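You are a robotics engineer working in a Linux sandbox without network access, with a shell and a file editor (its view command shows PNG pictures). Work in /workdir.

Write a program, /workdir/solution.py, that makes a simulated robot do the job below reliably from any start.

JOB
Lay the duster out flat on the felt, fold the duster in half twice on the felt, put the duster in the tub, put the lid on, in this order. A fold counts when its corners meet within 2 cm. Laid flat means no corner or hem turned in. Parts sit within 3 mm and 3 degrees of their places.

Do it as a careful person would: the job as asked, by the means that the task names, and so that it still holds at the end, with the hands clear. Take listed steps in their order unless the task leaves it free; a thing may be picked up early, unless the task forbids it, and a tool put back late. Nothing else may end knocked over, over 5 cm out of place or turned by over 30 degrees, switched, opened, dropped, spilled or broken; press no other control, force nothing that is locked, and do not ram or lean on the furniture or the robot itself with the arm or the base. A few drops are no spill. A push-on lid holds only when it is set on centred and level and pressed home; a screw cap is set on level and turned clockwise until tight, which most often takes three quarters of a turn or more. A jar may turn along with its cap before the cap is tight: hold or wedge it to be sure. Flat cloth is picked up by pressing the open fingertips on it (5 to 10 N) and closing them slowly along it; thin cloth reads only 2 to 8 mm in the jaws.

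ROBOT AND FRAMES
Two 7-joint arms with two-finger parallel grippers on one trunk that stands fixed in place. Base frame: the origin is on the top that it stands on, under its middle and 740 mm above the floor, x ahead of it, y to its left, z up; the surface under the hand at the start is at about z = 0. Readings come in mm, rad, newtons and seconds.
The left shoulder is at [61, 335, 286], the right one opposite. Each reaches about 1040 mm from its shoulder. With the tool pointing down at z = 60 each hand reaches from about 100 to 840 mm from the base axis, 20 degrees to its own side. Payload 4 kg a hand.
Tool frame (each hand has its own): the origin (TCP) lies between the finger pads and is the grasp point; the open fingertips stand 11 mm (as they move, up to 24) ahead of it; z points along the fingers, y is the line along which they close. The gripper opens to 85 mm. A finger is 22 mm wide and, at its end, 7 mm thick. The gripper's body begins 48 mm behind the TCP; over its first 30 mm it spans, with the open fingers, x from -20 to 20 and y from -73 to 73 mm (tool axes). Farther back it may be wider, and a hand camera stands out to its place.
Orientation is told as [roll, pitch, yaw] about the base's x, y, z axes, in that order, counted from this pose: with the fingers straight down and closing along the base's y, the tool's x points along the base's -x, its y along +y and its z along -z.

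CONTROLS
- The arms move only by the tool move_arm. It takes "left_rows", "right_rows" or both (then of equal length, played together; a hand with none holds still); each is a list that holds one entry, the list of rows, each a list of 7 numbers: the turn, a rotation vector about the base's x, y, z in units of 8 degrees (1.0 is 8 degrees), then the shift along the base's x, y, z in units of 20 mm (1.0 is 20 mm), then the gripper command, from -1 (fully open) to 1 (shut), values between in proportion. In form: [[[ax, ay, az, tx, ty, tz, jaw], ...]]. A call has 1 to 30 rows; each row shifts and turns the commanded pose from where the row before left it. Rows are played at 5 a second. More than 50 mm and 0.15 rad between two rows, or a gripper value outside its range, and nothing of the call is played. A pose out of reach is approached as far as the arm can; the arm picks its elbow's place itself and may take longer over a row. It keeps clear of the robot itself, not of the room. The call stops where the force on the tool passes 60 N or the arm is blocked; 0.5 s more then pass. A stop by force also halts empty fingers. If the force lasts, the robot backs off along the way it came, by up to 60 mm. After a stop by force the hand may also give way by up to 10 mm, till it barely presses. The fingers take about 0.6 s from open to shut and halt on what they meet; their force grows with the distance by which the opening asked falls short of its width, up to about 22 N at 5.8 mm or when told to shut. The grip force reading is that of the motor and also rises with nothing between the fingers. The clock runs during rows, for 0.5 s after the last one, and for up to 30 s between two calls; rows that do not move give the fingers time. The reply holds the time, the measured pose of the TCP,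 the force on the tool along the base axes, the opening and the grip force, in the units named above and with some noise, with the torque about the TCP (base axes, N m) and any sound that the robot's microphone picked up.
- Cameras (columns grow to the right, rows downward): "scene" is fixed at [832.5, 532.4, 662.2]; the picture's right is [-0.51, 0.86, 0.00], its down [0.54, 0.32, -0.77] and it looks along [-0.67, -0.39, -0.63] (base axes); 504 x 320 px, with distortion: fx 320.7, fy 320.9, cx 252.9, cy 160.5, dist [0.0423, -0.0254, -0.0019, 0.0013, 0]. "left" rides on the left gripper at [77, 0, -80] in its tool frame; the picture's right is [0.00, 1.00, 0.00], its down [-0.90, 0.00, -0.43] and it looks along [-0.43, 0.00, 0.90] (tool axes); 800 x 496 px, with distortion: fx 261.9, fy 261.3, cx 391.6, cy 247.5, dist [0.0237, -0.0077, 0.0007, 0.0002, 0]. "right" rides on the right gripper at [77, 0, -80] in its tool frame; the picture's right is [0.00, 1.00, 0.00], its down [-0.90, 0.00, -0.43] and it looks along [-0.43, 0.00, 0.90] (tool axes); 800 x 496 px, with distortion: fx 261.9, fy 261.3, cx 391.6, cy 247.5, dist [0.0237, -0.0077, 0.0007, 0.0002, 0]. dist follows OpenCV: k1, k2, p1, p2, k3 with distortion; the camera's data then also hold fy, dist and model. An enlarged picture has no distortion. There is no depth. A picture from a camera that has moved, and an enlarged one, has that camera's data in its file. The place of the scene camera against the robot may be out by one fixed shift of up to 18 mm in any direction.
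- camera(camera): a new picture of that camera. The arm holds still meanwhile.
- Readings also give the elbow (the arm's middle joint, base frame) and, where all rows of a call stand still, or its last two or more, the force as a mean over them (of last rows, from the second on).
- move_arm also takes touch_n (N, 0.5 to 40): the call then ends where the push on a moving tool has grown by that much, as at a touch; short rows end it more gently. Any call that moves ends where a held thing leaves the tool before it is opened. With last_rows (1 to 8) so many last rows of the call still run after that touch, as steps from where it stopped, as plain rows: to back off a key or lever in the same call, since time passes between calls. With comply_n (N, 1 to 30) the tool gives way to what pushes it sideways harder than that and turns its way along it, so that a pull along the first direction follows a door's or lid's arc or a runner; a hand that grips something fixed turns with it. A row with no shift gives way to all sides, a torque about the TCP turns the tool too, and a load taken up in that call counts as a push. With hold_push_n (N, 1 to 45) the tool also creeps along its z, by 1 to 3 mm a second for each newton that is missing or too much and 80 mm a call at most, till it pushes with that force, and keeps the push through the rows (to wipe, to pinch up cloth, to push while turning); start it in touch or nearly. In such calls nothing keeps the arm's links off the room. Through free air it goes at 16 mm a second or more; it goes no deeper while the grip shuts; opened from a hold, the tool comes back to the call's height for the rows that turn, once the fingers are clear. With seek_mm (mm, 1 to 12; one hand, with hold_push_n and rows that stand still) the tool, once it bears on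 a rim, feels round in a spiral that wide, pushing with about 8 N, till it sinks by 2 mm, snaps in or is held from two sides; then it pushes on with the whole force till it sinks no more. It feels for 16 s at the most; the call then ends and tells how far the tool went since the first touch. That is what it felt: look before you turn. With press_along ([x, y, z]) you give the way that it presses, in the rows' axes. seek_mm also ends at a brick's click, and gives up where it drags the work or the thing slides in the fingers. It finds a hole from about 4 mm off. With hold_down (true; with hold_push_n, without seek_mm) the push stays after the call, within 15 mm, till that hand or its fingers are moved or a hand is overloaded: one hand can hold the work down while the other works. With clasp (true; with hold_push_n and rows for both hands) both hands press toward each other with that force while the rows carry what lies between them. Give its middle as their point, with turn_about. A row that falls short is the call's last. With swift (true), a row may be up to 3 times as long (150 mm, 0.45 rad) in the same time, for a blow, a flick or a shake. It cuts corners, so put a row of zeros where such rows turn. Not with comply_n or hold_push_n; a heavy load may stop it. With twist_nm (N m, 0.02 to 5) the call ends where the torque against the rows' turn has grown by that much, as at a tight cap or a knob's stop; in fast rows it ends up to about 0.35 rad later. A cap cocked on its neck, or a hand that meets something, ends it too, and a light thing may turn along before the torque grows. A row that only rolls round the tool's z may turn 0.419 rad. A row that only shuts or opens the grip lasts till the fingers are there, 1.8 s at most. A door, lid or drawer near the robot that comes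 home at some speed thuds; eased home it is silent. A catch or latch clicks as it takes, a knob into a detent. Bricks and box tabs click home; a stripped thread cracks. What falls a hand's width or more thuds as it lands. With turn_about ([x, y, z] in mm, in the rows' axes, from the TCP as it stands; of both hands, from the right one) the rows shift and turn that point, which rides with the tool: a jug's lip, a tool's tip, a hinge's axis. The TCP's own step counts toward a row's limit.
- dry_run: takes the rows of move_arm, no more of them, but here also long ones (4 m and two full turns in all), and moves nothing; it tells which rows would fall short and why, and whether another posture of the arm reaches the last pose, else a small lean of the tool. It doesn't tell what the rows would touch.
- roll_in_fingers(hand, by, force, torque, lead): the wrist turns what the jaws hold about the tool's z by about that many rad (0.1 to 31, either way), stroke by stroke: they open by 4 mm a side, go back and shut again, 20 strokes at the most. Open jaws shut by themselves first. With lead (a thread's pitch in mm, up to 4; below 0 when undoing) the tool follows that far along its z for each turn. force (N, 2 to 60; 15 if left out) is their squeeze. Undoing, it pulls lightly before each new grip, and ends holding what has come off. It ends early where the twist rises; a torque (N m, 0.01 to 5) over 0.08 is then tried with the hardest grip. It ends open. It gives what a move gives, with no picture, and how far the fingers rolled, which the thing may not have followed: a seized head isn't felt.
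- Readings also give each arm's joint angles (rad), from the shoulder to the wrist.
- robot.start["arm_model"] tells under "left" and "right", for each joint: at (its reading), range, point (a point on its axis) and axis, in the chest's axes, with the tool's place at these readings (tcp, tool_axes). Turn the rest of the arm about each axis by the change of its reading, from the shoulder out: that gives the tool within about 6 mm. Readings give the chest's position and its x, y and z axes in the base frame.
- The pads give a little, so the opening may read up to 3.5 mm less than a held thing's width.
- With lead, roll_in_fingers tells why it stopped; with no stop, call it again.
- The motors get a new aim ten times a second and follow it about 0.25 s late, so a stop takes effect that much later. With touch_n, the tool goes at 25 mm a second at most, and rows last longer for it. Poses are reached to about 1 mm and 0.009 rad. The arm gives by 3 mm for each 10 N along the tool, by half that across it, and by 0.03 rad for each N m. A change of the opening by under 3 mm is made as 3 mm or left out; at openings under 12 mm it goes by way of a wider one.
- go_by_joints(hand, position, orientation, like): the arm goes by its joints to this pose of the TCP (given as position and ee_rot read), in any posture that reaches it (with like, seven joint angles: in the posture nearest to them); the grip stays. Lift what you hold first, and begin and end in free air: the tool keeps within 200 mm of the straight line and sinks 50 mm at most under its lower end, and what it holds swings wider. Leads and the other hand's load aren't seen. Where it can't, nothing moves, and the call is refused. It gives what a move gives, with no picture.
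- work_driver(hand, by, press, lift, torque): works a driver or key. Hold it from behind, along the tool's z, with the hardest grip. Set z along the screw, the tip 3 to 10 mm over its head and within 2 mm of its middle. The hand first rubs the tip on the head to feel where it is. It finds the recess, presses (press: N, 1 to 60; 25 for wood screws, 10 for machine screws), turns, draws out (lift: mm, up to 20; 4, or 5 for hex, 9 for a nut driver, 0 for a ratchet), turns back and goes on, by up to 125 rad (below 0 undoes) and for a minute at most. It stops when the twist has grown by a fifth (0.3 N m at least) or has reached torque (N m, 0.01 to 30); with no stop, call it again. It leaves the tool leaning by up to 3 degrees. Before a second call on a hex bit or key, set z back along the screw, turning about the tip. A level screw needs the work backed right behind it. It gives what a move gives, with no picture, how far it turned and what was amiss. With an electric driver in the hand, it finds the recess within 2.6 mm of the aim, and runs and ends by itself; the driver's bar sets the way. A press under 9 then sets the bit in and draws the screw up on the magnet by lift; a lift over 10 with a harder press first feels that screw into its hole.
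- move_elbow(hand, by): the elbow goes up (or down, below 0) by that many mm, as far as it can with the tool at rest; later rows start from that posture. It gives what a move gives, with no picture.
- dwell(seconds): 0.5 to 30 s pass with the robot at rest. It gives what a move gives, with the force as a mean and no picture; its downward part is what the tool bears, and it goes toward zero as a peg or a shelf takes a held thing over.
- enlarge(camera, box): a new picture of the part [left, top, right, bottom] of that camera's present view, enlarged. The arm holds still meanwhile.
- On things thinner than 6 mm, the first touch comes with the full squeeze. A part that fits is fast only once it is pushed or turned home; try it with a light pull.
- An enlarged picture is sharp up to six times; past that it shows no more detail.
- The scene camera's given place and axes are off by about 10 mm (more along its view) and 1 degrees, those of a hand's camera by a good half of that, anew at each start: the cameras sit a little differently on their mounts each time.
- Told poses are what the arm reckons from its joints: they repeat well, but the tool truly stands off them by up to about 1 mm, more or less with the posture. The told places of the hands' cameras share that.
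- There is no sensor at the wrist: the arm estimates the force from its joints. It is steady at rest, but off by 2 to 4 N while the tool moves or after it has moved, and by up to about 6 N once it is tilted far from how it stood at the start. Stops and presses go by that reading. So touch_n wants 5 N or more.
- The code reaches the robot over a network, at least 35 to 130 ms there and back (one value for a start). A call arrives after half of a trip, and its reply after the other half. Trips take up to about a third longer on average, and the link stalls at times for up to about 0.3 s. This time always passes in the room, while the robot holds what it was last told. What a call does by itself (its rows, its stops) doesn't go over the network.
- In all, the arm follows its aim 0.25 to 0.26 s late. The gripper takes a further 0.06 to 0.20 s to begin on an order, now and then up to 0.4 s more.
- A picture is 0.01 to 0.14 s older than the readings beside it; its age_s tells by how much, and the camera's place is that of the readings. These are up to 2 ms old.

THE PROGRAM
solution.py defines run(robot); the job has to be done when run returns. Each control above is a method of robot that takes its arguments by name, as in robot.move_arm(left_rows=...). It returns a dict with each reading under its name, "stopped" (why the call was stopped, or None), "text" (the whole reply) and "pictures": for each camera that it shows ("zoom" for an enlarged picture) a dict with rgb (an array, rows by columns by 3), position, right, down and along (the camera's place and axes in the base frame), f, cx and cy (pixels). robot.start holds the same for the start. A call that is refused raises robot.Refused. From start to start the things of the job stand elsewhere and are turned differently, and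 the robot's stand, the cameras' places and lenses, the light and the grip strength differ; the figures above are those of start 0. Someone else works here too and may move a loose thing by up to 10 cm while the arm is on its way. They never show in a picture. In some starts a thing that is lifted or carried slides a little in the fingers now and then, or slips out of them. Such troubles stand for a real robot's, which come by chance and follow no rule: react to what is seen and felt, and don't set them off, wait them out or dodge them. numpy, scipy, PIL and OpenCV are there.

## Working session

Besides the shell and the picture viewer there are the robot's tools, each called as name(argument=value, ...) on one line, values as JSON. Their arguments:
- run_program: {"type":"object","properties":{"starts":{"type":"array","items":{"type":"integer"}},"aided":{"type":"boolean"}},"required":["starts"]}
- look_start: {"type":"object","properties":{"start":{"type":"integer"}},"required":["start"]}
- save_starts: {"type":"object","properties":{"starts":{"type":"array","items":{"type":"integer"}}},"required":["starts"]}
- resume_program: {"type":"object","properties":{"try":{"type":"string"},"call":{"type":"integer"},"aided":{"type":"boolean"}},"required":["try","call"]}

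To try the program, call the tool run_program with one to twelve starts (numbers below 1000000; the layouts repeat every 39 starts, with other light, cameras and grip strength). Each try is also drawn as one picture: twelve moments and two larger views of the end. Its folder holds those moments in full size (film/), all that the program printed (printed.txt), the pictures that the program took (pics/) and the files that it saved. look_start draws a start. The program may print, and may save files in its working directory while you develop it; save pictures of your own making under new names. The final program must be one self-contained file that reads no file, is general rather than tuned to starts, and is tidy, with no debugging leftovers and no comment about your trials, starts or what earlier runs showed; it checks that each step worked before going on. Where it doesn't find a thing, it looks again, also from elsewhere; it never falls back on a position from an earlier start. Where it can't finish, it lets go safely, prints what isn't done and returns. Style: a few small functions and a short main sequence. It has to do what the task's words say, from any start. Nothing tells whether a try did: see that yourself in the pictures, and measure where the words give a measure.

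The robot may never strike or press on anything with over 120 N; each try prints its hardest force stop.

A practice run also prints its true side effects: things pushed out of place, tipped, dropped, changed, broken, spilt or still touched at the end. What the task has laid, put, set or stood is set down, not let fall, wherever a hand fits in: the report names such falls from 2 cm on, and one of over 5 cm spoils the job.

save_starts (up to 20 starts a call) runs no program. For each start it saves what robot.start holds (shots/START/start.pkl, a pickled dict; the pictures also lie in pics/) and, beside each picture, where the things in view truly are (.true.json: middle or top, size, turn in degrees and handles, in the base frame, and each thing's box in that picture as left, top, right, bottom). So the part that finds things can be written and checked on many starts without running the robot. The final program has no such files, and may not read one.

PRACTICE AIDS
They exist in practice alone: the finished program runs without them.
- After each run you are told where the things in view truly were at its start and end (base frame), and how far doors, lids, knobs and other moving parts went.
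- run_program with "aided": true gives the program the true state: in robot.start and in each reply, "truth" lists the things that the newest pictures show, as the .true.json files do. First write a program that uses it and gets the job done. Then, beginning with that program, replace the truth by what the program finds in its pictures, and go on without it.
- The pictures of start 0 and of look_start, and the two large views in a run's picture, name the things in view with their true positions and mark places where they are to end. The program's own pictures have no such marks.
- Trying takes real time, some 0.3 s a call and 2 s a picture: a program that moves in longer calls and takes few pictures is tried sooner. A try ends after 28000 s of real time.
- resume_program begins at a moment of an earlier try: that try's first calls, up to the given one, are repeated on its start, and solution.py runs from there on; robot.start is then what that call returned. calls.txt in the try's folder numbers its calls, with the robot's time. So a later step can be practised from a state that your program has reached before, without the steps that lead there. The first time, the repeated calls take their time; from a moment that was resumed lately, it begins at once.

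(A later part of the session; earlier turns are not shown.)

```bash
cd /workdir; cat src/f_tub.py src/z_dev.py; cat dev/build.sh
```

```text
# ---------------------------------------------------------------- the tub

# The folded corner's way along a diagonal of the tub, as (ahead of its middle, toward the first crease, height)s.
TUB_LAY = ((-200, 32, 30), (-165, 32, 70), (-100, 32, 72), (-20, 22, 70), (45, 12, 58), (72, 8, 34), (76, 8, 14))
TUB_LEANS = [complex(ahead, aside) for aside in (0, 0.15, -0.15, 0.3, -0.3) for ahead in (0.2, 0.4, 0, -0.2)]
ROUGH_LEANS = [0.3, 0.2 + 0.25j, 0.2 - 0.25j]
BITE_WIDTH, DRAWBAR = 40, 90


def run_up(bench, grip, goal, way):
    """(cost, the fingers' places, their turns) for towing the duster like a trailer, to arrive at the goal heading that way."""
    ahead, t, found = -grip.inward, np.linspace(0, 1, 9)[:, None], []
    start, end = grip.at - DRAWBAR * ahead, goal - DRAWBAR * way
    for handle in (20, 45, 85, 140):
        controls = np.array([start, start + handle * ahead, end - handle * way, end])
        track = (t ** np.arange(4) * (1 - t) ** np.arange(3, -1, -1) * [1, 3, 3, 1]) @ controls
        headings = unit((t ** np.arange(3) * (1 - t) ** np.arange(2, -1, -1) * [1, 2, 1]) @ np.diff(controls) + 1e-6)
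        places, turns = track + DRAWBAR * headings, np.unwrap(np.angle(headings / ahead))
        slews = abs(np.angle(np.diff(places) / (headings[1:] + headings[:-1])))
        cost = abs(np.diff(places)) @ (1 / 400 + np.maximum(slews - 0.6, 0) ** 2 / 30)
        cost += clutter(bench, np.r_[track + 45j * headings, track - 45j * headings, places[:-1]], 150) / 16
        found.append((cost, places, turns))
    return min(found, key=cost_of)


def tub_path(bench, pose, places, turns, lay, lean):
    """Tows the duster to the tub (8 stops), and draws it over the rim and down inside."""
    over_lid = outside(bench.lid, places) < 25
    tow = [Pose(at, 30 + 18 * high, pose.yaw + turn, pose.lean + (lean - pose.lean) * share)
           for at, high, turn, share in zip(places, over_lid, turns, np.linspace(0, 0.7, len(places)))]
    return tow[1:] + [Pose(at, z, tow[-1].yaw, lean) for at, z in lay[1:]]


def stowing_plan(bench, tip, to_first, to_second, leans):
    """(cost, hand, pinching pose, path) for the easiest way to take the duster to the tub by its folded corner."""
    ahead, side = unit(to_first + to_second), 1j * np.sign((to_first / to_second).imag)
    grip, best = Grip(tip + ahead * (6 * side - 16), -ahead), (3 * OUT, None, None, None)
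    pinches = [(hand, *bench.stance(hand, Pose(grip.at, 0, yaw, 0.03 * grip.inward), SIDE_LEAN * np.exp(1j * yaw)))
               for hand in HANDS for yaw in wound(hand, grip.at, np.angle(ahead * np.array([1j, -1j])))]
    for way in bench.tub.axis * unit(1 + 1j) * QUARTERS:
        lay = [(bench.tub.at + way * (s + aside * side), z) for s, aside, z in TUB_LAY]
        tow_cost, *tow = run_up(bench, grip, lay[0][0], way)
        for (hand, pinch_cost, pose), lean in product(pinches, leans):
            cost = tow_cost + pinch_cost + 20 * abs(pose.lean) ** 2 + 15 * lean.imag ** 2 + 3 * (lean.real - 0.25) ** 2
            if cost < best[0]:
                path = tub_path(bench, pose, *tow, lay, way * lean)
                cost += max(bench.strain(hand, path[k]) for k in (3, 9, -1))
                best = min(best, (cost, hand, pose, path), key=cost_of)
    return best


def stow(bench, ring, to_first, to_second):
    """Takes the corner where both creases meet, from which no layer can fall away, and slides the duster into the tub."""
    arms, quad, ahead = bench.arms, quad_of(ring), unit(to_first + to_second)
    corner, bench.tub = quad[np.argmax(along(quad, ahead))], bench.measure(TUB, bench.tub)
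    _, hand, pose, path = stowing_plan(bench, corner + ahead * along(ring - corner, ahead).max(), to_first, to_second, TUB_LEANS)
    if not hand:
        raise Hitch('no hand reaches both the duster and the tub')
    path = [{hand: stop} for stop in path]
    hover(bench, {hand: pose}, BITE_WIDTH, path, ring)
    pinch(bench, {hand: pose}, 9, [-ahead * (BITE_WIDTH / 2 - 3)])
    arms.follow([raised(arms.poses([hand]), 14)] + path[:9], 18)
    if strayed(bench.picture(hand), TUB, bench.tub) and not bench.hitches:
        arms.follow([raised(path[7], -15)], 18)
        raise Hitch('the tub has been moved')
    arms.follow(path[9:-2], 18)
    if arms.feel(path[-2:], 5, 12) and arms.pose(hand).z > 25:
        raise Hitch('the hand met the tub')
    arms.set_jaws([hand], 24)
    arms.follow([raised(arms.poses([hand]), 70)], 20)


def tub_contents(bench):
    """The outline of the duster if most of it lies in the tub, else None."""
    bench.tub = bench.measure(FULL_TUB, bench.tub)
    ring = duster_ring([bench.view], bench.tub.at, 200, 1.2, bench.felt, None)
    return ring if ring is not None and outside(bench.tub, ring.mean()) < 0 else None


def lies_neatly(bench, ring):
    """Whether the duster is still folded to a square, and nowhere reaches up to the rim."""
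    sides, (foot, height) = cv2.minAreaRect(np.float32(np.c_[ring.real, ring.imag]))[1], bench.view.eye()
    at_rim = ring + (foot - ring) * (TUB.top - 6) / height
    return outside(bench.tub, at_rim).max() < -2 and HALF - 28 < min(sides) and max(sides) < HALF + 18 and area(ring) > 0.86 * np.prod(sides)


def fetch_out(bench, ring):
    """Lifts the duster out of the tub and lays it on the felt."""
    middle = bench.tub.at + (ring.mean() - bench.tub.at) * min(1, 25 / abs(ring.mean() - bench.tub.at))
    moves = [(0, Move([Grip(middle, way)], ahead, bench.drape)) for way in bench.tub.axis * QUARTERS[:2] for ahead in QUARTERS]
    move, poses, path = best_move(bench, moves)
    hover(bench, raised(poses, 14), BITE_WIDTH, path)
    pinch(bench, raised(poses, 14), 8)
    draw_down(bench, hang(bench, poses, move.ahead, move.lay)[1])


def fold_and_stow(bench):
    """Takes each step only when the pictures show that the one before it worked; else it begins anew."""
    creases, stowed = [], False
    while bench.has_time():
        try:
            ring = tub_contents(bench) if stowed else None
            if ring is not None:
                if len(creases) == 2 and lies_neatly(bench, ring):
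                    return
                creases = []
                fetch_out(bench, ring)
            ring, stowed = bench.outline(), False
            if bench.hitches > 4:
                creases = []
            if len(creases) == 2 and is_folded(bench, ring, creases[1], HALF):
                stowed = True
                stow(bench, ring, *creases)
            elif len(creases) == 1 and is_folded(bench, ring, creases[0], DUSTER_SIDE):
                creases = fold_again(bench, ring, creases[0])
            elif creases:
                creases, askew = [], creases
                unfold(bench, ring, askew)
            else:
                creases = [fold_once(bench, flatten(bench, ring))]
            bench.hitches = 0
        except Hitch:
            set_down(bench)
    raise Hitch('it does not come to lie folded in the tub')


# ---------------------------------------------------------------- the lid

KNOB = 28
ASKEW_LID = LID._replace(top=33)


def sized_up(view, kind, seen):
    """The true place of a level lid that was looked for at the kind's height, and its true height, from its apparent size."""
    (foot, height), scale = view.eye(), kind.side / seen.side
    return Square(foot + (seen.at - foot) * scale, seen.axis, kind.side), height - (height - kind.top) * scale


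def lid_pose(view, around):
    """The lid, the height of its top's middle and the way that it slopes up, from its four corners; None unless all are seen."""
    points, (foot, height) = grid(around, 240, 1.2), view.eye()
    ring = ring_of(view.read(view.shows(LID), points, ASKEW_LID.top) > 0.5, points, 1.2)
    if ring is None:
        return None
    quad = quad_of(ring)

    def misses(x):
        corners = x[:3] + tilt(complex(*x[4:])).apply(xyz(LID.side / 2 * (1 + 1j) * QUARTERS * np.exp(1j * x[3]), 0))
        gaps = foot + (corners[:, :2] @ [1, 1j] - foot) * (height - ASKEW_LID.top) / (height - corners[:, 2]) - quad
        return np.r_[gaps.real, gaps.imag]
    fit = least_squares(misses, [*xyz(quad.mean(), ASKEW_LID.top), np.angle((quad[0] - quad.mean()) / (1 + 1j)), 0, 0])
    if abs(fit.fun).max() < 5:
        return Square(complex(*fit.x[:2]), np.exp(1j * fit.x[3]), LID.side), fit.x[2], complex(*fit.x[4:])


def find_lid(bench):
    """The lid, the height of its top and its slope: on the table, on the tub, or leaning on something."""
    for _ in range(6):
        view = bench.look_down(bench.lid.at, 270, bench.lid.axis)
        lid, top, slope = lid_pose(view, bench.lid.at) or (None, 0, 0)
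        if lid and abs(lid.at - bench.lid.at) < 35:
            kind = LID._replace(top=top)
            exact = abs(slope) < 0.06 and refine([view], kind, lid)
            return (*sized_up(view, kind, exact), 0) if exact else (lid, top, slope)
        bench.lid = lid or search([view], ASKEW_LID, bench.lid.at, 130) or search(bench.all_views(), ASKEW_LID, bench.felt.at, 550) or bench.tub
    raise Hitch('the lid is not to be seen')


def moved_with(pose, lid, goal, about=0):
    """The hand's pose that puts the lid square on the goal's place, by a turn of about that much."""
    turn = about + np.angle((goal.axis / lid.axis / np.exp(1j * about)) ** 4) / 4
    return Pose(goal.at + (pose.at - lid.at) * np.exp(1j * turn), pose.z, pose.yaw + turn, pose.lean * np.exp(1j * turn))


def lid_plan(bench, top, slope, goal):
    """The hand, its pose at the knob just over the lid's plate, and its turn for taking the lid to the goal."""
    lid, found = bench.lid, []
    for hand, heading, lean, quarter in product(HANDS, np.exp(1j * np.arange(12) * np.pi / 6), SIDE_LEAN, QUARTERS):
        turn = np.angle(goal.axis * quarter / lid.axis)
        if abs(turn) < 2:
            knob = Pose(lid.at - 12 * slope, top + 14 + 11 * abs(lean) + 20 * abs(slope), wound(hand, lid.at, np.angle(heading)), lean * heading)
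            take = backed_off(knob, -12)
            put = moved_with(take, lid, goal, turn)
            strain = max(bench.strain(hand, pose._replace(z=110)) for pose in (take, between(take, put, 0.5), put))
            found.append((strain + 12 * lean ** 2 + abs(turn) / 2 + 25 * abs(along(slope, 1j * heading)), hand, take, turn))
    return min(found, key=cost_of)[1:]


def grip_knob(bench, hand, take, top, slope):
    """Lowers the open fingers round the knob, while a level lid is seen to stay, and shuts them."""
    arms = bench.arms
    arms.jaws[hand] = 66
    bench.go({hand: backed_off(take, 55)})
    for back in (30, 0):
        seen = bench.lid if slope else locate(bench.picture(hand), LID._replace(top=top), bench.lid.at, 130)
        if not seen or abs(seen.at - bench.lid.at) > 5 + 4 * bench.hitches:
            raise Hitch('the lid has been moved')
        arms.feel([{hand: backed_off(take, back)}], 5, 9)
    arms.set_jaws([hand], KNOB + 6)
    arms.set_jaws([hand], 0)
    if abs(arms.state[hand + '_opening'] - KNOB) > 5:
        raise Hitch('the knob was missed')


def carry_lid(bench, hand, goal, turn, slope=0):
    pose = bench.arms.pose(hand)
    clear = pose._replace(z=max(pose.z + 10, 82) + 135 * abs(slope))
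    bench.arms.follow([{hand: clear}, {hand: moved_with(clear, bench.lid, goal, turn)}], 20)
    bench.lid = goal


def press_lid_home(bench, hand):
    """Squares the held lid over the tub by sight and presses it down; tells whether it came to the height of its seat."""
    arms, pose, view = bench.arms, bench.arms.pose(hand), bench.picture(hand)
    kind = LID._replace(top=pose.z - 3)
    lid, top = sized_up(view, kind, locate(view, kind, pose.at, 30) or bench.tub._replace(side=LID.side))
    home = moved_with(pose, lid, bench.tub)._replace(z=pose.z - top + SEATED_LID.top)
    arms.follow([{hand: home._replace(z=home.z + 14)}], 15)
    arms.feel([{hand: home._replace(z=home.z - 9)}], 3, 15)
    if 3.5 < arms.pose(hand).z - home.z < 10:
        arms.play({hand: [[0] * 6 + [1]] * 2}, hold_push_n=15, seek_mm=5, press_along=[0, 0, -1])
    return arms.holds(hand) and arms.pose(hand).z - home.z < 3.5


def let_go(bench):
    """Sets down what is held, opens the fingers and draws low hands back."""
    arms = bench.arms
    for hand in HANDS:
        if arms.holds(hand) and arms.state[hand + '_contact_force'][2] < 8:
            arms.feel([{hand: arms.pose(hand)._replace(z=6)}], 5, 9)
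        if arms.jaws[hand] < 60:
            arms.set_jaws([hand], 60)
        if arms.pose(hand).z < 100:
            arms.play(arms.rows([{hand: backed_off(arms.pose(hand), 50)}], 25, 0.14))


def put_lid_on(bench):
    """Seats the lid on the tub; where it does not go home it is laid on the felt, and tub and lid are measured anew."""
    aside, seated = Square(bench.middle, bench.felt.axis, LID.side), False
    for bench.hitches in np.arange(14) // 3:
        with suppress(Hitch):
            bench.lid, top, slope = find_lid(bench)
            if seated and not slope and abs(top - SEATED_LID.top) < 5 and abs(bench.lid.at - bench.tub.at) < 15:
                return
            seated, on_table = False, top < 20 and not slope
            if on_table:
                bench.tub = bench.measure(FULL_TUB, bench.tub)
            hand, take, turn = lid_plan(bench, top, slope, bench.tub if on_table else aside)
            grip_knob(bench, hand, take, top, slope)
            if on_table:
                carry_lid(bench, hand, bench.tub, turn)
                seated, turn = press_lid_home(bench, hand), 0
            if not seated:
                carry_lid(bench, hand, aside, turn, slope)
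        let_go(bench)
    raise Hitch('it does not go home')


def run(robot):
    bench = Bench(robot)
    for step, undone in ((survey, 'nothing is done'), (fold_and_stow, 'the duster is not put away and the lid is not on'),
                         (put_lid_on, 'the lid is not on')):
        try:
            step(bench)
        except (Hitch, robot.Refused) as hitch:
            print(f'Unfinished, {undone}: {hitch}.')
            return let_go(bench)
    print('The duster lies folded in the tub and the lid is on.')


# ---- dev tail
import time, pickle, sys, traceback
T0=time.time(); REC=[]
def log(*a,out=False):
    t=f"[{time.time()-T0:.0f}] "+' '.join(str(x).replace("np.float64","").replace("np.complex128","") for x in a)
    open('log.txt','a').write(t+'\n')
    if out: print(t)
def fmt(p): return f'({p.at.real:.0f},{p.at.imag:.0f},{p.z:.0f} y{np.degrees(p.yaw):.0f} l{np.degrees(abs(p.lean)):.0f})'
def fmts(P): return ' '.join(h[0]+fmt(p) for h,p in P.items())
class Spy:
    def __init__(s,r): SPY[:]=[s]; s.r=r; s.start=r.start; s.Refused=r.Refused; s.truth={}; s.n=0; s.t=0
    def __getattr__(s,name):
        f=getattr(s.r,name)
        def g(**k):
            s.n+=1
            if s.t>LIMIT: raise SystemError('time limit')
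            try: r=f(**k)
            except s.Refused as e: log(s.n,'REFUSED',name,e); raise
            if r.get("t",s.t)-s.t>14: log(s.n,"LONG",name,round(r["t"]-s.t,1))
            s.last=r
            s.t=r.get("t",s.t)
            if name in('camera','enlarge'): s.truth.update({t['name']:t for t in r.get('truth',[])})
            if name=='dry_run':
                for key in r:
                    if 'fall short' in key: log(s.n,'dry',key[:5],r[key].split("(",1)[-1][:60])
            elif r.get('stopped'): log(s.n,'touch' if 'as much as' in r['stopped'] else 'STOP',r['stopped'][11:30 if 'as much as' in r['stopped'] else 100])
            if name=='move_elbow': log(s.n,'elbow',k['hand'],r[k['hand']+'_elbow'])
            return r
        return g
def sq(q): return None if not q else f'({q.at.real:.1f},{q.at.imag:.1f} {np.degrees(np.angle(q.axis)):.1f} {q.side:.1f})'
def save(): pickle.dump(REC,open('rec.pkl','wb'))
_bm=best_move
def best_move(bench,moves):
    t=time.time(); r=_bm(bench,moves); d=[c for c,m in moves if m is r[0]][0]
    log(f'  move V3 doubt {d:.1f}',fmts(r[1]),'->',fmts(r[2][-1]),f'{time.time()-t:.1f}s'); REC[-1]['grips']=[g.at for g in r[0].grips]; REC[-1]['tag']=REC[-1].get('tag','')+f' {len(r[1])}h'; save(); return r
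_st=stretch
def stretch(bench,sure):
    a=bench.arms; s0=abs(a.pose('left').at-a.pose('right').at); _st(bench,sure); r=abs(a.pose("left").at-a.pose("right").at); log(f"  stretch {int(sure)} {s0:.0f}->{r:.0f}",a.state['left_opening'],a.state['right_opening']); return r
_pi=pinch
def pinch(bench,*a,**k):
    r=_pi(bench,*a,**k); A=bench.arms; log('  pinched n',bench.robot.n,[(h[0],A.state[h+'_opening'],round(A.pose(h).z,1),A.state[h+'_contact_force'][2]) for h in HANDS if A.jaws[h]==0]); return r
_ld=Bench.look_down
def look_down(s,*a,**k): s.lastview=_ld(s,*a,**k); return s.lastview
Bench.look_down=look_down
_ol=Bench.outline
def outline(b):
    ring=_ol(b); spy=b.robot
    d=spy.truth.get('duster',{}); cs=corners_of(ring); v=b.ringview
    P=grid(ring.mean(),260,1.0,b.felt.axis)[::-1]
    REC.append(dict(ring=ring,truth=d,img=v.read(v.rgb,P,2).astype(np.uint8),P0=P[0,0],ax=b.felt.axis,n=spy.n)); save()
    pickle.dump({k:v for k,v in vars(b).items() if k in('wall','mounts','duster','last_held','middle')} | {k:tuple(getattr(b,k)) for k in ('felt','tub','lid')},open(f'bench{spy.n}.pkl','wb'))
    log(f'#{len(REC)} n{spy.n} t{spy.t:.0f} area {area(ring)/297**2:.3f} open',d.get('lies_open'),[(round(np.degrees(c.angle)),round(c.blunt)) for c in cs] if len(cs)<6 else len(cs))
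    return ring
Bench.outline=outline
_run=run
def run(robot):
    spy=Spy(robot); b=Bench(spy)
    try: test(spy,b) if 'test' in globals() else _run(spy)
    except Exception as e:
        log('EXC',repr(e),[(f.name,f.lineno) for f in traceback.extract_tb(e.__traceback__)][1:],out=True)
    log('end t',spy.t,'calls',spy.n,[round(area(r['ring'])/297**2,2) for r in REC],out=True)

def wrap(name,show):
    f=globals()[name]
    def g(*a,**k):
        t=time.time(); r=f(*a,**k); log(' ',name,show(r,*a),f'{time.time()-t:.0f}s'); return r
    globals()[name]=g
wrap('best_fold',lambda r,*a:fmts(r[0])+' -> '+fmts(fold_path(*r)[-1]))
wrap('lid_plan',lambda r,*a:r[0]+fmt(r[1])+f' turn {r[2]:.2f}')
wrap('fold_spots',lambda r,*a:f'{len(r)} best {r[0][0]:.1f}' if r else 'none')
def corners4(b):
    d=b.robot.truth.get('duster')
    if d: C=np.array(d['own_corners']); return [round(np.linalg.norm(C[i]-C[j])) for i,j in ((0,1),(1,2),(2,3),(3,0),(0,2),(1,3))]
_if=is_folded
def is_folded(b,ring,way,width):
    r=_if(b,ring,way,width); quad=facing(ring,way); local=(ring-quad[:2].mean())/(1j*unit(quad[1]-quad[0]))
    REC[-1].setdefault('checks',[]).append((way,width,r)); save()
    log(f'  folded? {width:.0f} {int(r)} n{b.robot.n} len {local.real.max():.0f} wid {np.ptp(local.imag):.0f} way {np.degrees(np.angle(way)):.0f}',corners4(b),relq(b,ring.mean(),way),out=abs(area(ring)/HALF/width-1)<0.4); return r
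_sd=set_down
def set_down(b): log('HITCH',b.robot.n,sys.exc_info()[1],out=True); _sd(b)

wrap('locate',lambda r,v,k,at,*a:f'{k.name} {k.top:.0f} {sq(r)} off {abs(r.at-at) if r else -1:.1f}')
wrap('sized_up',lambda r,*a:f'{sq(r[0])} top {r[1]:.1f}')
wrap('lid_pose',lambda r,*a:r and f'{sq(r[0])} top {r[1]:.1f} slope {r[2]:.3f}')
wrap('press_lid_home',lambda r,b,h,*a:f'{r} {fmt(b.arms.pose(h))} F{b.arms.state[h+"_contact_force"]} n{b.robot.n}')
_ln=lies_neatly
def lies_neatly(b,ring):
    P=grid(b.tub.at,260,1.0,b.tub.axis)[::-1]; REC.append(dict(ring=ring,truth=b.robot.truth.get('duster',{}),img=b.view.read(b.view.rgb,P,2).astype(np.uint8),P0=P[0,0],ax=b.tub.axis,n=b.robot.n,tag='tub')); save()
    r=_ln(b,ring); sd=cv2.minAreaRect(np.float32(np.c_[ring.real,ring.imag]))[1]
    log(f'  neat? {int(r)} n{b.robot.n} {sd[0]:.0f}x{sd[1]:.0f} fill {area(ring)/np.prod(sd):.2f} out {outside(b.tub,ring).max():.0f} rim {outside(b.tub,ring+(complex(*b.view.frame(b.view.mount)[0][:2])-ring)*44/b.view.frame(b.view.mount)[0][2]).max():.1f}',corners4(b),out=True); return r
_hi=Hitch.__init__
def hi(s,m):
    _hi(s,m); log('hitch:',m,[f.name for f in traceback.extract_stack()[-5:-1]],SPY[0].n if SPY else '',*([SPY[0].last['text'].replace('\n',' | ')[:900]] if 'get there' in m else []))
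Hitch.__init__=hi
SPY=[]

LIMIT=800
_sw=stow
def stow(b,ring,*a):
    sp=stowing_plan
    def sp2(*aa):
        r=sp(*aa); log(f'  stow plan {r[0]:.1f}',r[1],r[1] and fmt(r[2]),r[1] and fmt(r[3][7]),r[1] and fmt(r[3][-1]),out=True); return r
    globals()['stowing_plan']=sp2
    try: _sw(b,ring,*a)
    finally: globals()['stowing_plan']=sp
_sm=smooth
def smooth(b,ring): log('  smooth n',b.robot.n); REC[-1]['tag']='smooth'; _sm(b,ring)

_kt=Bench.keep_track
def kt(b,view):
    b.ringview=view; t,l=b.tub,b.lid; _kt(b,view)
    if (t,l)!=(b.tub,b.lid): log('  TRACK tub',round(abs(t.at-b.tub.at)),'lid',round(abs(l.at-b.lid.at)),out=True)
Bench.keep_track=kt

_so=sweep_out
def sweep_out(b,c): log('  sweep n',b.robot.n,round(c.blunt)); REC[-1]['tag']='sweep'; _so(b,c)
_to=turn_over
def turn_over(b,*a): log('  turn n',b.robot.n); REC[-1]['tag']='turn'; _to(b,*a)
_th=try_hold
def try_hold(b,hands,w):
    A=b.arms; pl=A.play; got=[]
    def play(*a,**k):
        r=pl(*a,**k); got.append([(h[0],A.state[h+'_opening']) for h in hands]); return r
    A.play=play
    try: _th(b,hands,w)
    finally: del A.play; log('  tried',got[0])
_wo=wipe_off
def wipe_off(b,w):
    A=b.arms; log('  wipe',[(h[0],A.state[h+'_opening'],fmt(A.pose(h))) for h in b.creeps]); _wo(b,w)


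def relq(b,at,way):
    d=b.robot.truth.get('duster')
    if d: Q=(np.array(d['own_corners'])@[1,1j,0]-at)/way; return sorted((round(q.imag),round(q.real)) for q in Q)
_cs=corner_seen
def corner_seen(b,h,near,inw,reach):
    r=_cs(b,h,near,inw,reach); d=b.robot.truth.get('duster'); t=''
    if d: C=np.array(d['own_corners']); Z=C@[1,1j,0]; k=np.argsort(abs(Z-r))[:2]; t=[(np.round((Z[i]-r)/-inw),int(C[i,2])) for i in k if abs(Z[i]-r)<30]
    log('  corner',h,h in b.mounts,'n',b.robot.n,'vs plan',np.round((r-near)/-inw),'true-seen',t); return r

ID={}
def tcs(b): d=b.robot.truth.get('duster'); return None if not d else np.array(d['own_corners'])@[1,1j,0]
_lf=lay_far_half
def lay_far_half(b,*a):
    Z=tcs(b)
    if Z is not None: ID['outer']=[int(np.argmin(abs(Z-p.at))) for p in b.arms.poses().values()]
    return _lf(b,*a)
def order(): return sorted(range(4),key=lambda k:((k not in ID['bottom'])*2+((k in ID['outer'])!=(k in ID['bottom']))))
_tr=take_crease
def take_crease(b,poses,ahead,width):
    Z0=tcs(b); at,fo=[p.at for p in poses.values()]; ac=unit(fo-at)
    if Z0 is not None:
        ID['bottom']=[k for k in range(4) if along(Z0[k]-at,ahead)>0]; ID.setdefault('outer',[0,1])
    f=lambda Z:None if Z is None else [(round(along(Z[k]-at,ahead)),round(along(Z[k]-at,ac))) for k in order()]
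    wo=wipe_off
    def tell(tag):
        b.robot.camera(camera='scene'); log(f'  crease {tag} n{b.robot.n} w{width} s{ID.get("shift")}',[(h[0],b.arms.state[h+'_opening'],round(abs(p.lean),2)) for h,p in poses.items()],f(Z0),'->',f(tcs(b)),out=True)
    globals()['wipe_off']=lambda *a:(tell('MISS'),wo(*a))
    try: held=_tr(b,poses,ahead,width)
    finally: globals()['wipe_off']=wo
    tell('ok'); return held
_fa=fold_again
def fold_again(b,*a):
    global CREASE_PINCHES
    if 'VARY' in globals(): CREASE_PINCHES=[VARY[np.random.default_rng(int(time.time()*1000)).integers(len(VARY))]]
    ID['shift']=CREASE_PINCHES[b.hitches%len(CREASE_PINCHES)][1]
    r=_fa(b,*a); ID['creases']=r; return r
def layers(b,ring):
    Z=tcs(b)
    if Z is None or 'creases' not in ID: return ''
    u,v=ID['creases']; D=abs(Z[:,None]-Z[None]).max(); tip=Z.mean()
    return f'SPREAD {D:.0f} '+str([(round(along(tip-Z[k],v)),round(along(tip-Z[k],u))) for k in order()])
_if2=is_folded
def is_folded(b,ring,way,width):
    r=_if2(b,ring,way,width)
    if width<200:
        log('  packet',int(r),f's{ID.get("shift")}',layers(b,ring),out=True)
        p=b.robot.start['pictures']['scene'] if 'scene' in b.robot.start.get('pictures',{}) else b.robot.camera(camera='scene')['pictures']['scene']
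        d=xyz(ring.mean(),5)-p['position']; q=d@p['along']; u=p['cx']+p['f']*(d@p['right'])/q; v=p['cy']+p['f']*(d@p['down'])/q; h=max(42,p['f']*115/q)
        try: cv2.imwrite(f'x{b.robot.n:04d}_packet.png',np.asarray(b.robot.enlarge(camera='scene',box=[int(max(0,u-h)),int(max(0,v-h*.64)),int(min(504,u+h)),int(min(320,v+h*.64))])['pictures']['zoom']['rgb'])[...,::-1])
        except b.robot.Refused: pass
        if b.robot.t<FORCE and ID.get('stowed') : return False
    return r
_ln2=lies_neatly
def lies_neatly(b,ring):
    r=_ln2(b,ring); ID['stowed']=True; Z=tcs(b)
    if Z is not None: log(f'  tubbed {int(r)} SPREAD {abs(Z[:,None]-Z[None]).max():.0f}',out=True)
    return r and b.robot.t>FORCE
FORCE=0
LIMIT=1500
#!/bin/bash
cd /workdir/src; cat a_head.py b_vision.py c_motion.py d_bench.py $(ls e_*.py f_*.py 2>/dev/null) z_dev.py $1 > /workdir/solution.py; python -c "exec(open('/workdir/solution.py').read())"
```

```bash
cd /workdir; ls dev; for s in 119 129 136 143 148 122 126 134 145 124 137 121; do echo "== $s"; grep -E "folded\? 297 1|crease |packet|tubbed" runs/138_start$s/log.txt | cut -c1-230; done
```

```text
__pycache__
both.py
build.sh
chain.py
col.py
common.py
crn.py
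crn2.py
cs.py
e1.py
e10.py
e11.py
e12.py
e13.py
e14.py
e15.py
e16.py
e16f.py
e17.py
e17f.py
e18.py
e19.py
e2.py
e20.py
e20f.py
e3.py
e4.py
e5.py
e6.py
e7.py
e8.py
e9.py
ed.py
enh.py
fa.py
fe.py
flt.py
fv.py
g1.py
g10.py
g2.py
g3.py
g4.py
g5.py
g6.py
g7.py
g8.py
g9.py
h1.py
h11.py
hc.py
held.py
hq.py
k.py
k1.py
k2.py
last.sh
lg.sh
lib.py
mast.py
mock.py
mont.py
multi.py
o.sh
ov.py
p.sh
picn.py
pinchdata.py
pk.py
plan.py
r1.py
r2.py
r3.py
rec.py
rect.py
res.sh
resume.py
s1.py
see.sh
sheet.py
t1.py
t2.py
t3.py
t3_.py
t4.py
t4_.py
t5_.py
tk.py
v.sh
x.py
x1.py
x2.py
x3.py
x4.py
x5.py
x6.py
x7.py
y1.py
y2.py
y3.py
y4.py
y5.py
z1.py
zoomc.py
== 119
[317]   folded? 297 1 n87 len 153 wid 308 way 16 [295, 6, 286, 12, 295, 286] [(-146, -76), (-146, -70), (140, -73), (149, -73)]
[347]   crease ok n96 w50 s3 [('r', 3.6, (0.0)), ('l', 2.9, (0.22))] [(143, -13), (152, -12), (-143, -9), (-143, -15)] -> [(137, -21), (151, -20), (-102, -3), (-95, -12)]
[399]   packet 0 s3 SPREAD 33 [(-10, 14), (6, 12), (2, -17), (1, -10)]
[1810]   folded? 297 1 n513 len 151 wid 310 way -163 [11, 286, 13, 290, 291, 286] [(-146, -69), (-142, -77), (144, -75), (144, -62)]
[1846]   crease ok n523 w44 s0 [('l', 1.9, (0.0)), ('r', 3.6, (0.34))] [(143, -10), (147, -2), (-143, -7), (-143, -21)] -> [(143, -13), (148, -4), (-109, -9), (-106, -28)]
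[1902]   packet 0 s0 SPREAD 80 [(-19, 32), (-1, -31), (22, -37), (-2, 36)]
== 129
[429]   folded? 297 1 n135 len 153 wid 312 way -167 [9, 283, 14, 293, 289, 287] [(-146, -74), (-142, -60), (141, -64), (147, -71)]
[463]   crease ok n144 w50 s6 [('l', 10.5, (0.0)), ('r', 2.8, (0.22))] [(153, -4), (149, 9), (-134, 3), (-140, -4)] -> [(155, -4), (155, 16), (-99, 17), (-98, -6)]
[505]   packet 0 s6 SPREAD 74 [(-3, 31), (-11, -39), (18, -26), (-4, 34)]
[2411]   folded? 297 1 n631 len 150 wid 306 way -168 [289, 12, 286, 19, 295, 281] [(-152, -56), (-143, -73), (137, -63), (143, -72)]
[2460]   crease ok n641 w50 s3 [('l', 2.8, (0.0)), ('r', 2.5, (0.22))] [(153, 7), (144, -9), (-142, -5), (-136, 4)] -> [(154, 13), (148, 0), (-105, 5), (-89, 6)]
[2517]   packet 0 s3 SPREAD 34 [(-10, 14), (8, 8), (11, -12), (-8, -10)]
== 136
[364]   folded? 297 1 n111 len 153 wid 309 way 27 [54, 291, 20, 279, 264, 307] [(-146, -59), (-110, -96), (143, -22), (160, -32)]
[390]   crease ok n120 w38 s3 [('r', 1.7, (0.0)), ('l', 2.3, (0.22))] [(127, 6), (141, -9), (-137, 0), (-161, 45)] -> [(129, -7), (147, -6), (-109, -5), (-135, 42)]
[421]   packet 0 s3 SPREAD 76 [(-29, 24), (2, 1), (4, 6), (24, -31)]
[904]   folded? 297 1 n267 len 145 wid 307 way 16 [16, 289, 9, 286, 289, 286] [(-146, -71), (-143, -62), (142, -69), (142, -53)]
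[931]   crease ok n277 w44 s9 [('r', 3.2, (0.0)), ('l', 3.5, (0.22))] [(151, 13), (152, -2), (-134, -6), (-136, -14)] -> [(149, 1), (158, 0), (-97, -3), (-97, -12)]
[966]   packet 0 s9 SPREAD 35 [(-13, 4), (22, -2), (-5, -6), (-4, 4)]
[1903]   folded? 297 1 n557 len 148 wid 303 way 8 [9, 295, 13, 279, 292, 282] [(-151, -61), (-139, -63), (140, -74), (143, -80)]
[1938]   crease ok n566 w50 s6 [('r', 8.4, (0.0)), ('l', 3.2, (0.22))] [(150, 0), (153, -6), (-142, -2), (-129, -3)] -> [(154, 12), (155, 7), (-102, 4), (-91, 4)]
[1983]   packet 0 s6 SPREAD 70 [(3, 33), (-12, -36), (19, -21), (-10, 24)]
== 143
[306]   folded? 297 1 n112 len 153 wid 303 way 13 [290, 7, 287, 9, 295, 282] [(-149, -71), (-144, -75), (139, -72), (147, -76)]
[336]   crease ok n121 w44 s6 [('r', 1.6, (0.0)), ('l', 3.6, (0.22))] [(145, -8), (153, -11), (-137, -11), (-142, -7)] -> [(152, -6), (162, -7), (-99, -9), (-98, -7)]
[373]   packet 0 s6 SPREAD 46 [(-19, -4), (27, -4), (4, -2), (-11, 10)]
[1091]   folded? 297 1 n352 len 148 wid 311 way 12 [11, 281, 14, 290, 282, 288] [(-142, -71), (-140, -61), (140, -76), (148, -64)]
[1119]   crease ok n362 w44 s0 [('r', 3.6, (0.0)), ('l', 2.0, (0.22))] [(137, -23), (145, -11), (-145, -7), (-143, 3)] -> [(140, -15), (149, 3), (-111, 5), (-102, 14)]
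[1151]   packet 0 s0 SPREAD 37 [(-17, 21), (6, -6), (11, -4), (0, -12)]
[1770]   folded? 297 1 n523 len 152 wid 306 way 16 [284, 15, 292, 9, 294, 282] [(-149, -67), (-139, -78), (142, -67), (145, -75)]
[1802]   crease ok n533 w44 s3 [('r', 2.0, (0.0)), ('l', 2.4, (0.22))] [(145, -5), (148, -13), (-136, -12), (-146, -1)] -> [(148, 1), (152, -6), (-128, 13), (-112, 0)]
[1846]   packet 0 s3 SPREAD 75 [(-12, 33), (-11, -38), (24, -30), (-1, 36)]
== 148
[541]   folded? 297 1 n174 len 150 wid 304 way -164 [19, 272, 7, 291, 290, 273] [(-145, -72), (-144, -75), (128, -68), (146, -73)]
[576]   crease ok n183 w44 s6 [('l', 2.4, (0.0)), ('r', 2.8, (0.34))] [(150, -11), (151, -8), (-140, -9), (-122, -3)] -> [(148, -12), (150, -9), (-130, 22), (-109, 16)]
[619]   packet 0 s6 SPREAD 112 [(-13, 50), (-23, -29), (43, -46), (-7, 25)]
[1814]   folded? 297 1 n539 len 150 wid 302 way 14 [285, 6, 288, 7, 289, 284] [(-142, -79), (-142, -72), (143, -73), (146, -71)]
[1850]   crease ok n549 w50 s3 [('r', 2.4, (0.0)), ('l', 12.0, (0.22))] [(149, -6), (145, -8), (-139, -13), (-139, -6)] -> [(154, -6), (150, -8), (-105, -6), (-91, -5)]
[1894]   packet 1 s3 SPREAD 17 [(-3, 6), (4, 2), (8, -2), (-9, -6)]
[1989]   tubbed 1 SPREAD 23
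== 122
[832]   folded? 297 1 n292 len 148 wid 301 way -170 [278, 18, 289, 5, 293, 275] [(-149, -78), (-134, -75), (141, -72), (144, -68)]
[858]   crease ok n302 w50 s3 [('l', 2.0, (0.0)), ('r', 2.4, (0.22))] [(138, -9), (153, -11), (-136, -12), (-140, -8)] -> [(139, -5), (154, -8), (-105, 8), (-101, 6)]
[892]   packet 0 s3 SPREAD 38 [(-22, 11), (6, 10), (9, -11), (7, -10)]
== 126
[1202]   folded? 297 1 n440 len 146 wid 312 way 166 [9, 281, 6, 292, 288, 285] [(-146, -72), (-143, -77), (139, -71), (145, -70)]
[1220]   folded? 297 1 n452 len 146 wid 311 way 166 [9, 281, 6, 292, 288, 285] [(-144, -73), (-140, -78), (141, -72), (148, -71)]
[1243]   folded? 297 1 n465 len 146 wid 311 way 166 [9, 281, 6, 292, 288, 285] [(-144, -73), (-140, -78), (141, -72), (147, -71)]
[1287]   crease ok n472 w44 s6 [('l', 3.5, (0.0)), ('r', 1.5, (0.22))] [(147, -12), (153, -10), (-138, -11), (-135, -16)] -> [(149, -3), (153, -5), (-99, -6), (-96, -13)]
[1345]   packet 0 s6 SPREAD 20 [(-5, 9), (9, 6), (-2, -10), (-2, -5)]
== 134
[864]   folded? 297 1 n332 len 151 wid 308 way -166 [286, 30, 289, 3, 292, 283] [(-145, -70), (-137, -42), (144, -78), (147, -78)]
[890]   crease ok n341 w44 s3 [('l', 3.2, (0.0)), ('r', 3.2, (0.22))] [(139, 22), (147, -7), (-142, -10), (-145, -9)] -> [(139, 17), (145, -10), (-110, -8), (-111, -7)]
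[1787]   folded? 297 1 n593 len 143 wid 308 way -164 [18, 285, 20, 284, 287, 283] [(-143, -53), (-138, -33), (140, -84), (143, -69)]
[1831]   crease ok n602 w44 s0 [('l', 3.6, (0.0)), ('r', 2.4, (0.22))] [(137, 17), (141, -2), (-144, -13), (-146, 2)] -> [(136, 34), (145, 13), (-113, -7), (-110, 4)]
== 145
[1231]   folded? 297 1 n375 len 151 wid 306 way 161 [13, 285, 8, 287, 289, 284] [(-146, -65), (-142, -76), (142, -68), (143, -76)]
[1279]   crease ok n385 w38 s3 [('l', 2.6, (0.0)), ('r', 2.6, (0.22))] [(146, -17), (145, -9), (-142, -3), (-139, -15)] -> [(151, -14), (151, 4), (-128, 18), (-101, -7)]
[1339]   packet 0 s3 SPREAD 92 [(-3, 32), (3, -45), (22, -31), (-22, 43)]
== 124
== 137
[913]   folded? 297 1 n267 len 152 wid 308 way -163 [293, 5, 287, 8, 294, 285] [(-148, -75), (-146, -70), (139, -80), (146, -78)]
[932]   folded? 297 1 n280 len 153 wid 308 way -163 [293, 5, 287, 8, 294, 285] [(-148, -75), (-146, -70), (139, -80), (147, -78)]
[948]   folded? 297 1 n292 len 153 wid 308 way -163 [293, 5, 287, 8, 294, 285] [(-148, -75), (-146, -70), (139, -81), (146, -78)]
[977]   crease ok n299 w44 s6 [('l', 2.8, (0.0)), ('r', 2.4, (0.34))] [(151, -16), (149, -11), (-143, -10), (-135, -12)] -> [(152, -11), (149, -10), (-110, -7), (-97, -10)]
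[1006]   packet 1 s6 SPREAD 18 [(-8, -1), (3, -1), (10, 0), (-5, 2)]
[1076]   tubbed 1 SPREAD 19
== 121
```

```bash
cd /workdir; ls -lt --time-style=+%H:%M dev/*.py | awk '{print $5,$6,$7}' | tr '\n' ';'; echo; for f in g3 k1 multi; do echo "--- $f"; cat dev/$f.py; done; cat dev/resume.py
```

```text
2913 10:35 dev/chain.py;521 10:33 dev/ed.py;1893 10:32 dev/pk.py;1375 10:26 dev/k2.py;1171 10:25 dev/pinchdata.py;1772 10:21 dev/k1.py;619 10:17 dev/h1.py;1336 10:16 dev/zoomc.py;847 10:15 dev/picn.py;577 10:12 dev/ov.py;1110 10:10 dev/flt.py;1378 09:27 dev/g10.py;1195 09:25 dev/g3.py;4241 09:14 dev/g9.py;2823 08:52 dev/g8.py;2608 08:43 dev/g7.py;3203 07:56 dev/g6.py;3129 07:49 dev/g5.py;3328 07:44 dev/g4.py;668 07:30 dev/g2.py;699 07:29 dev/cs.py;3457 07:17 dev/g1.py;1814 06:56 dev/s1.py;1062 06:53 dev/hc.py;1479 06:35 dev/fv.py;1231 06:35 dev/fa.py;763 05:50 dev/fe.py;4126 05:18 dev/mock.py;524 05:00 dev/enh.py;2079 04:55 dev/held.py;1315 04:16 dev/hq.py;449 04:14 dev/both.py;2137 03:54 dev/z1.py;1064 03:54 dev/multi.py;1317 02:45 dev/plan.py;1467 01:56 dev/y5.py;1945 01:53 dev/y4.py;1344 01:42 dev/y3.py;841 01:37 dev/tk.py;991 01:35 dev/y2.py;1531 01:17 dev/crn2.py;255 00:47 dev/y1.py;1568 00:39 dev/common.py;1933 00:37 dev/x7.py;591 00:32 dev/x6.py;4769 00:27 dev/x4.py;2915 00:27 dev/t4_.py;4293 00:25 dev/x5.py;2439 00:25 dev/t5_.py;3796 00:03 dev/x3.py;1942 00:03 dev/t3_.py;1854 00:03 dev/k.py;3197 23:58 dev/x2.py;2333 23:56 dev/x1.py;4599 23:49 dev/e20f.py;2491 23:49 dev/e20.py;3471 23:45 dev/e19.py;6874 23:39 dev/e16f.py;4754 23:39 dev/e16.py;1491 23:32 dev/e18.py;4771 23:27 dev/e17f.py;2651 23:27 dev/e17.py;2108 23:13 dev/h11.py;2534 22:52 dev/e11.py;1398 22:35 dev/e15.py;2608 22:19 dev/e14.py;3736 22:15 dev/e12.py;1325 22:11 dev/e13.py;849 21:34 dev/e10.py;2624 21:31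 dev/e8.py;949 21:28 dev/lib.py;1303 21:23 dev/e9.py;1343 21:16 dev/e7.py;1892 21:09 dev/e6.py;1095 21:06 dev/e5.py;1094 21:01 dev/e4.py;705 20:52 dev/e3.py;1099 20:41 dev/e2.py;379 20:41 dev/resume.py;756 20:40 dev/t4.py;356 20:35 dev/e1.py;546 20:18 dev/r3.py;904 20:17 dev/t3.py;1453 20:15 dev/crn.py;702 19:57 dev/r2.py;1550 19:54 dev/rec.py;823 19:39 dev/t2.py;405 19:32 dev/r1.py;1045 19:27 dev/t1.py;7688 19:13 dev/x.py;1275 19:07 dev/col.py;536 18:35 dev/rect.py;785 18:12 dev/mont.py;1186 18:10 dev/mast.py;1110 18:04 dev/sheet.py;
--- g3
def stage(b,tag,at,z=20,size=330):
    snap(b,tag,at+22-28j,size,z); Q=tc(b); log(tag,[tuple(int(x) for x in q) for q in Q],meet(b.robot),[b.arms.state[h+'_opening'] for h in HANDS],out=True)
_wo2=wipe_off
def wipe_off(b,w):
    _wo2(b,w); stage(b,'free',b.duster,size=400)
_rc2=release_crease
def release_crease(b):
    _rc2(b); stage(b,'free',b.duster)
_tr2=take_crease
def take_crease(b,p,*a):
    r=_tr2(b,p,*a); stage(b,'ridge',b.duster); return r
def longway(ring,b):
    """the way to the spine or crease, from the true corners"""
    q=quad_of(ring); C=(tc(b)@[1,1j,0]).mean(); ways=[-1j*unit(y-x) for x,y in zip(q,np.roll(q,-1))]
    return max(ways,key=lambda w:along(ring.mean()-C,w))
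FROM,TO=0,3
CREASE=None
def test(spy,b):
    restore(spy,b,0,0); ring=b.outline()
    if FROM==0: way=fold_once(b,ring); ring=b.outline()
    else: way=longway(ring,b) if FROM==1 else CREASE
    if FROM<=1:
        is_folded(b,ring,way,297)
        if TO==1: return
        way=fold_again(b,ring,way); ring=b.outline()
    is_folded(b,ring,way[1],148.5)
    if TO==2: return
    stow(b,ring,*way); stage(b,'in',b.tub.at,20,300); ring=tub_contents(b); lies_neatly(b,ring)
    if TO==4: put_lid_on(b)
--- k1
def longway(ring,b):
    q=quad_of(ring); C=(tc(b)@[1,1j,0]).mean(); ways=[-1j*unit(y-x) for x,y in zip(q,np.roll(q,-1))]
    return max(ways,key=lambda w:along(ring.mean()-C,w))
def show(b,tag,at,ahead,across):
    Q=tc(b); Z=Q@[1,1j,0]-at
    log(tag,b.robot.n,[(int(along(z,ahead)),int(along(z,across)),int(h)) for z,h in zip(Z,Q[:,2])],[(h[0],b.arms.state[h+'_opening']) for h in HANDS],out=True)
def test(spy,b):
    restore(spy,b,0,0); plan=None
    for lean,force,width in VARS:
        ring=b.outline(); to_crease=longway(ring,b)
        quad=facing(ring,-to_crease); across=1j*unit(quad[1]-quad[0])
        depths=along(ring-quad[:2].mean(),across)[abs(along(ring-quad.mean(),1j*across))<26]
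        hems,fold=(quad.mean()+across*(depths[side].mean()-along(quad.mean()-quad[0],across)) for side in (depths<60,depths>60))
        if plan is None:
            poses,*lay=best_fold(b,crease_holds(hems,fold),CREASE_LAY,fold_spots(b,HALF+30,-140,lambda *a:0)); plan=poses,hems,fold,lay[0]
        spin=unit((fold-hems)/(plan[2]-plan[1])); ahead=plan[3]*spin
        poses={h:Pose(new+(p.at-old)*spin,p.z,p.yaw+np.angle(spin),p.lean*spin+lean*ahead) for (h,p),old,new in zip(plan[0].items(),plan[1:3],(hems,fold))}
        at=list(poses.values())[0].at
        show(b,f'VAR {lean} {force} {width} before',at,ahead,across)
        hover(b,poses,[width]*2,())
        try: pinch(b,poses,force,[ahead*(width/2-2)]*2)
        except Hitch: continue
        for h in HANDS: b.picture(h)
        pickle.dump((b.robot.n,{h:tuple(b.arms.pose(h)) for h in poses},ahead,across,tc(b),b.mounts),open(f'pin{b.robot.n}.pkl','wb'))
        show(b,'   pinched',at,ahead,across); snap(b,'pin',b.duster,400)
        wipe_off(b,width+6)
    b.outline(); show(b,'   end',at,ahead,across)
--- multi
# multi.py harness.py 'params' TRY/N ... : build a program that resumes from any of these moments
import sys,subprocess,pickle
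h,par,pts=sys.argv[1],sys.argv[2],sys.argv[3:]
S={}
for p in pts:
    tr,n=p.split('/'); n,_,bn=n.partition(':'); S[p]=(open(f'/workdir/runs/{tr}/bench{bn or n}.pkl','rb').read(),[l for l in open(f'/workdir/runs/{tr}/calls.txt') if l.split()[0].rstrip(':.')==n][0])
import re
T={k:(v[0],float(re.search(r't\s*=?\s*([0-9.]+)',v[1]).group(1)) if re.search(r'\bt\s*=?\s*([0-9.]+)',v[1]) else float(re.findall(r'[0-9]+\.[0-9]+',v[1])[0])) for k,v in S.items()}
print({k:v[1] for k,v in T.items()})
tail=f'POINTS={T!r}\n'+open('/workdir/dev/resume.py').read().replace("d=pickle.loads(SAVED)","t=spy.dwell(seconds=0.5)['t']; key=min(POINTS,key=lambda k:abs(POINTS[k][1]-t)); KEY[:]=[key]; d=pickle.loads(POINTS[key][0]); log(key,t)")+'KEY=[]\nLIMIT=5000\n'+open('/workdir/dev/common.py').read()+open('/workdir/dev/'+h).read()+'\n'+par+'\n'
open('/tmp/res_tail.py','w').write(tail); subprocess.run(['/workdir/dev/build.sh','/tmp/res_tail.py'])
def restore(spy,b,tr,n):
    """bench as saved at an earlier look"""
    d=pickle.loads(SAVED)
    for k,v in d.items(): setattr(b,k,Square(*v) if k in('felt','tub','lid') else v)
    if isinstance(b.wall,tuple): b.wall=b.wall[0]
    b.arms.state=spy.dwell(seconds=0.5)
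    for h in HANDS: b.arms.jaws[h]=round(b.arms.state[h+'_opening']) if b.arms.state[h+'_opening']>12 else 0
```

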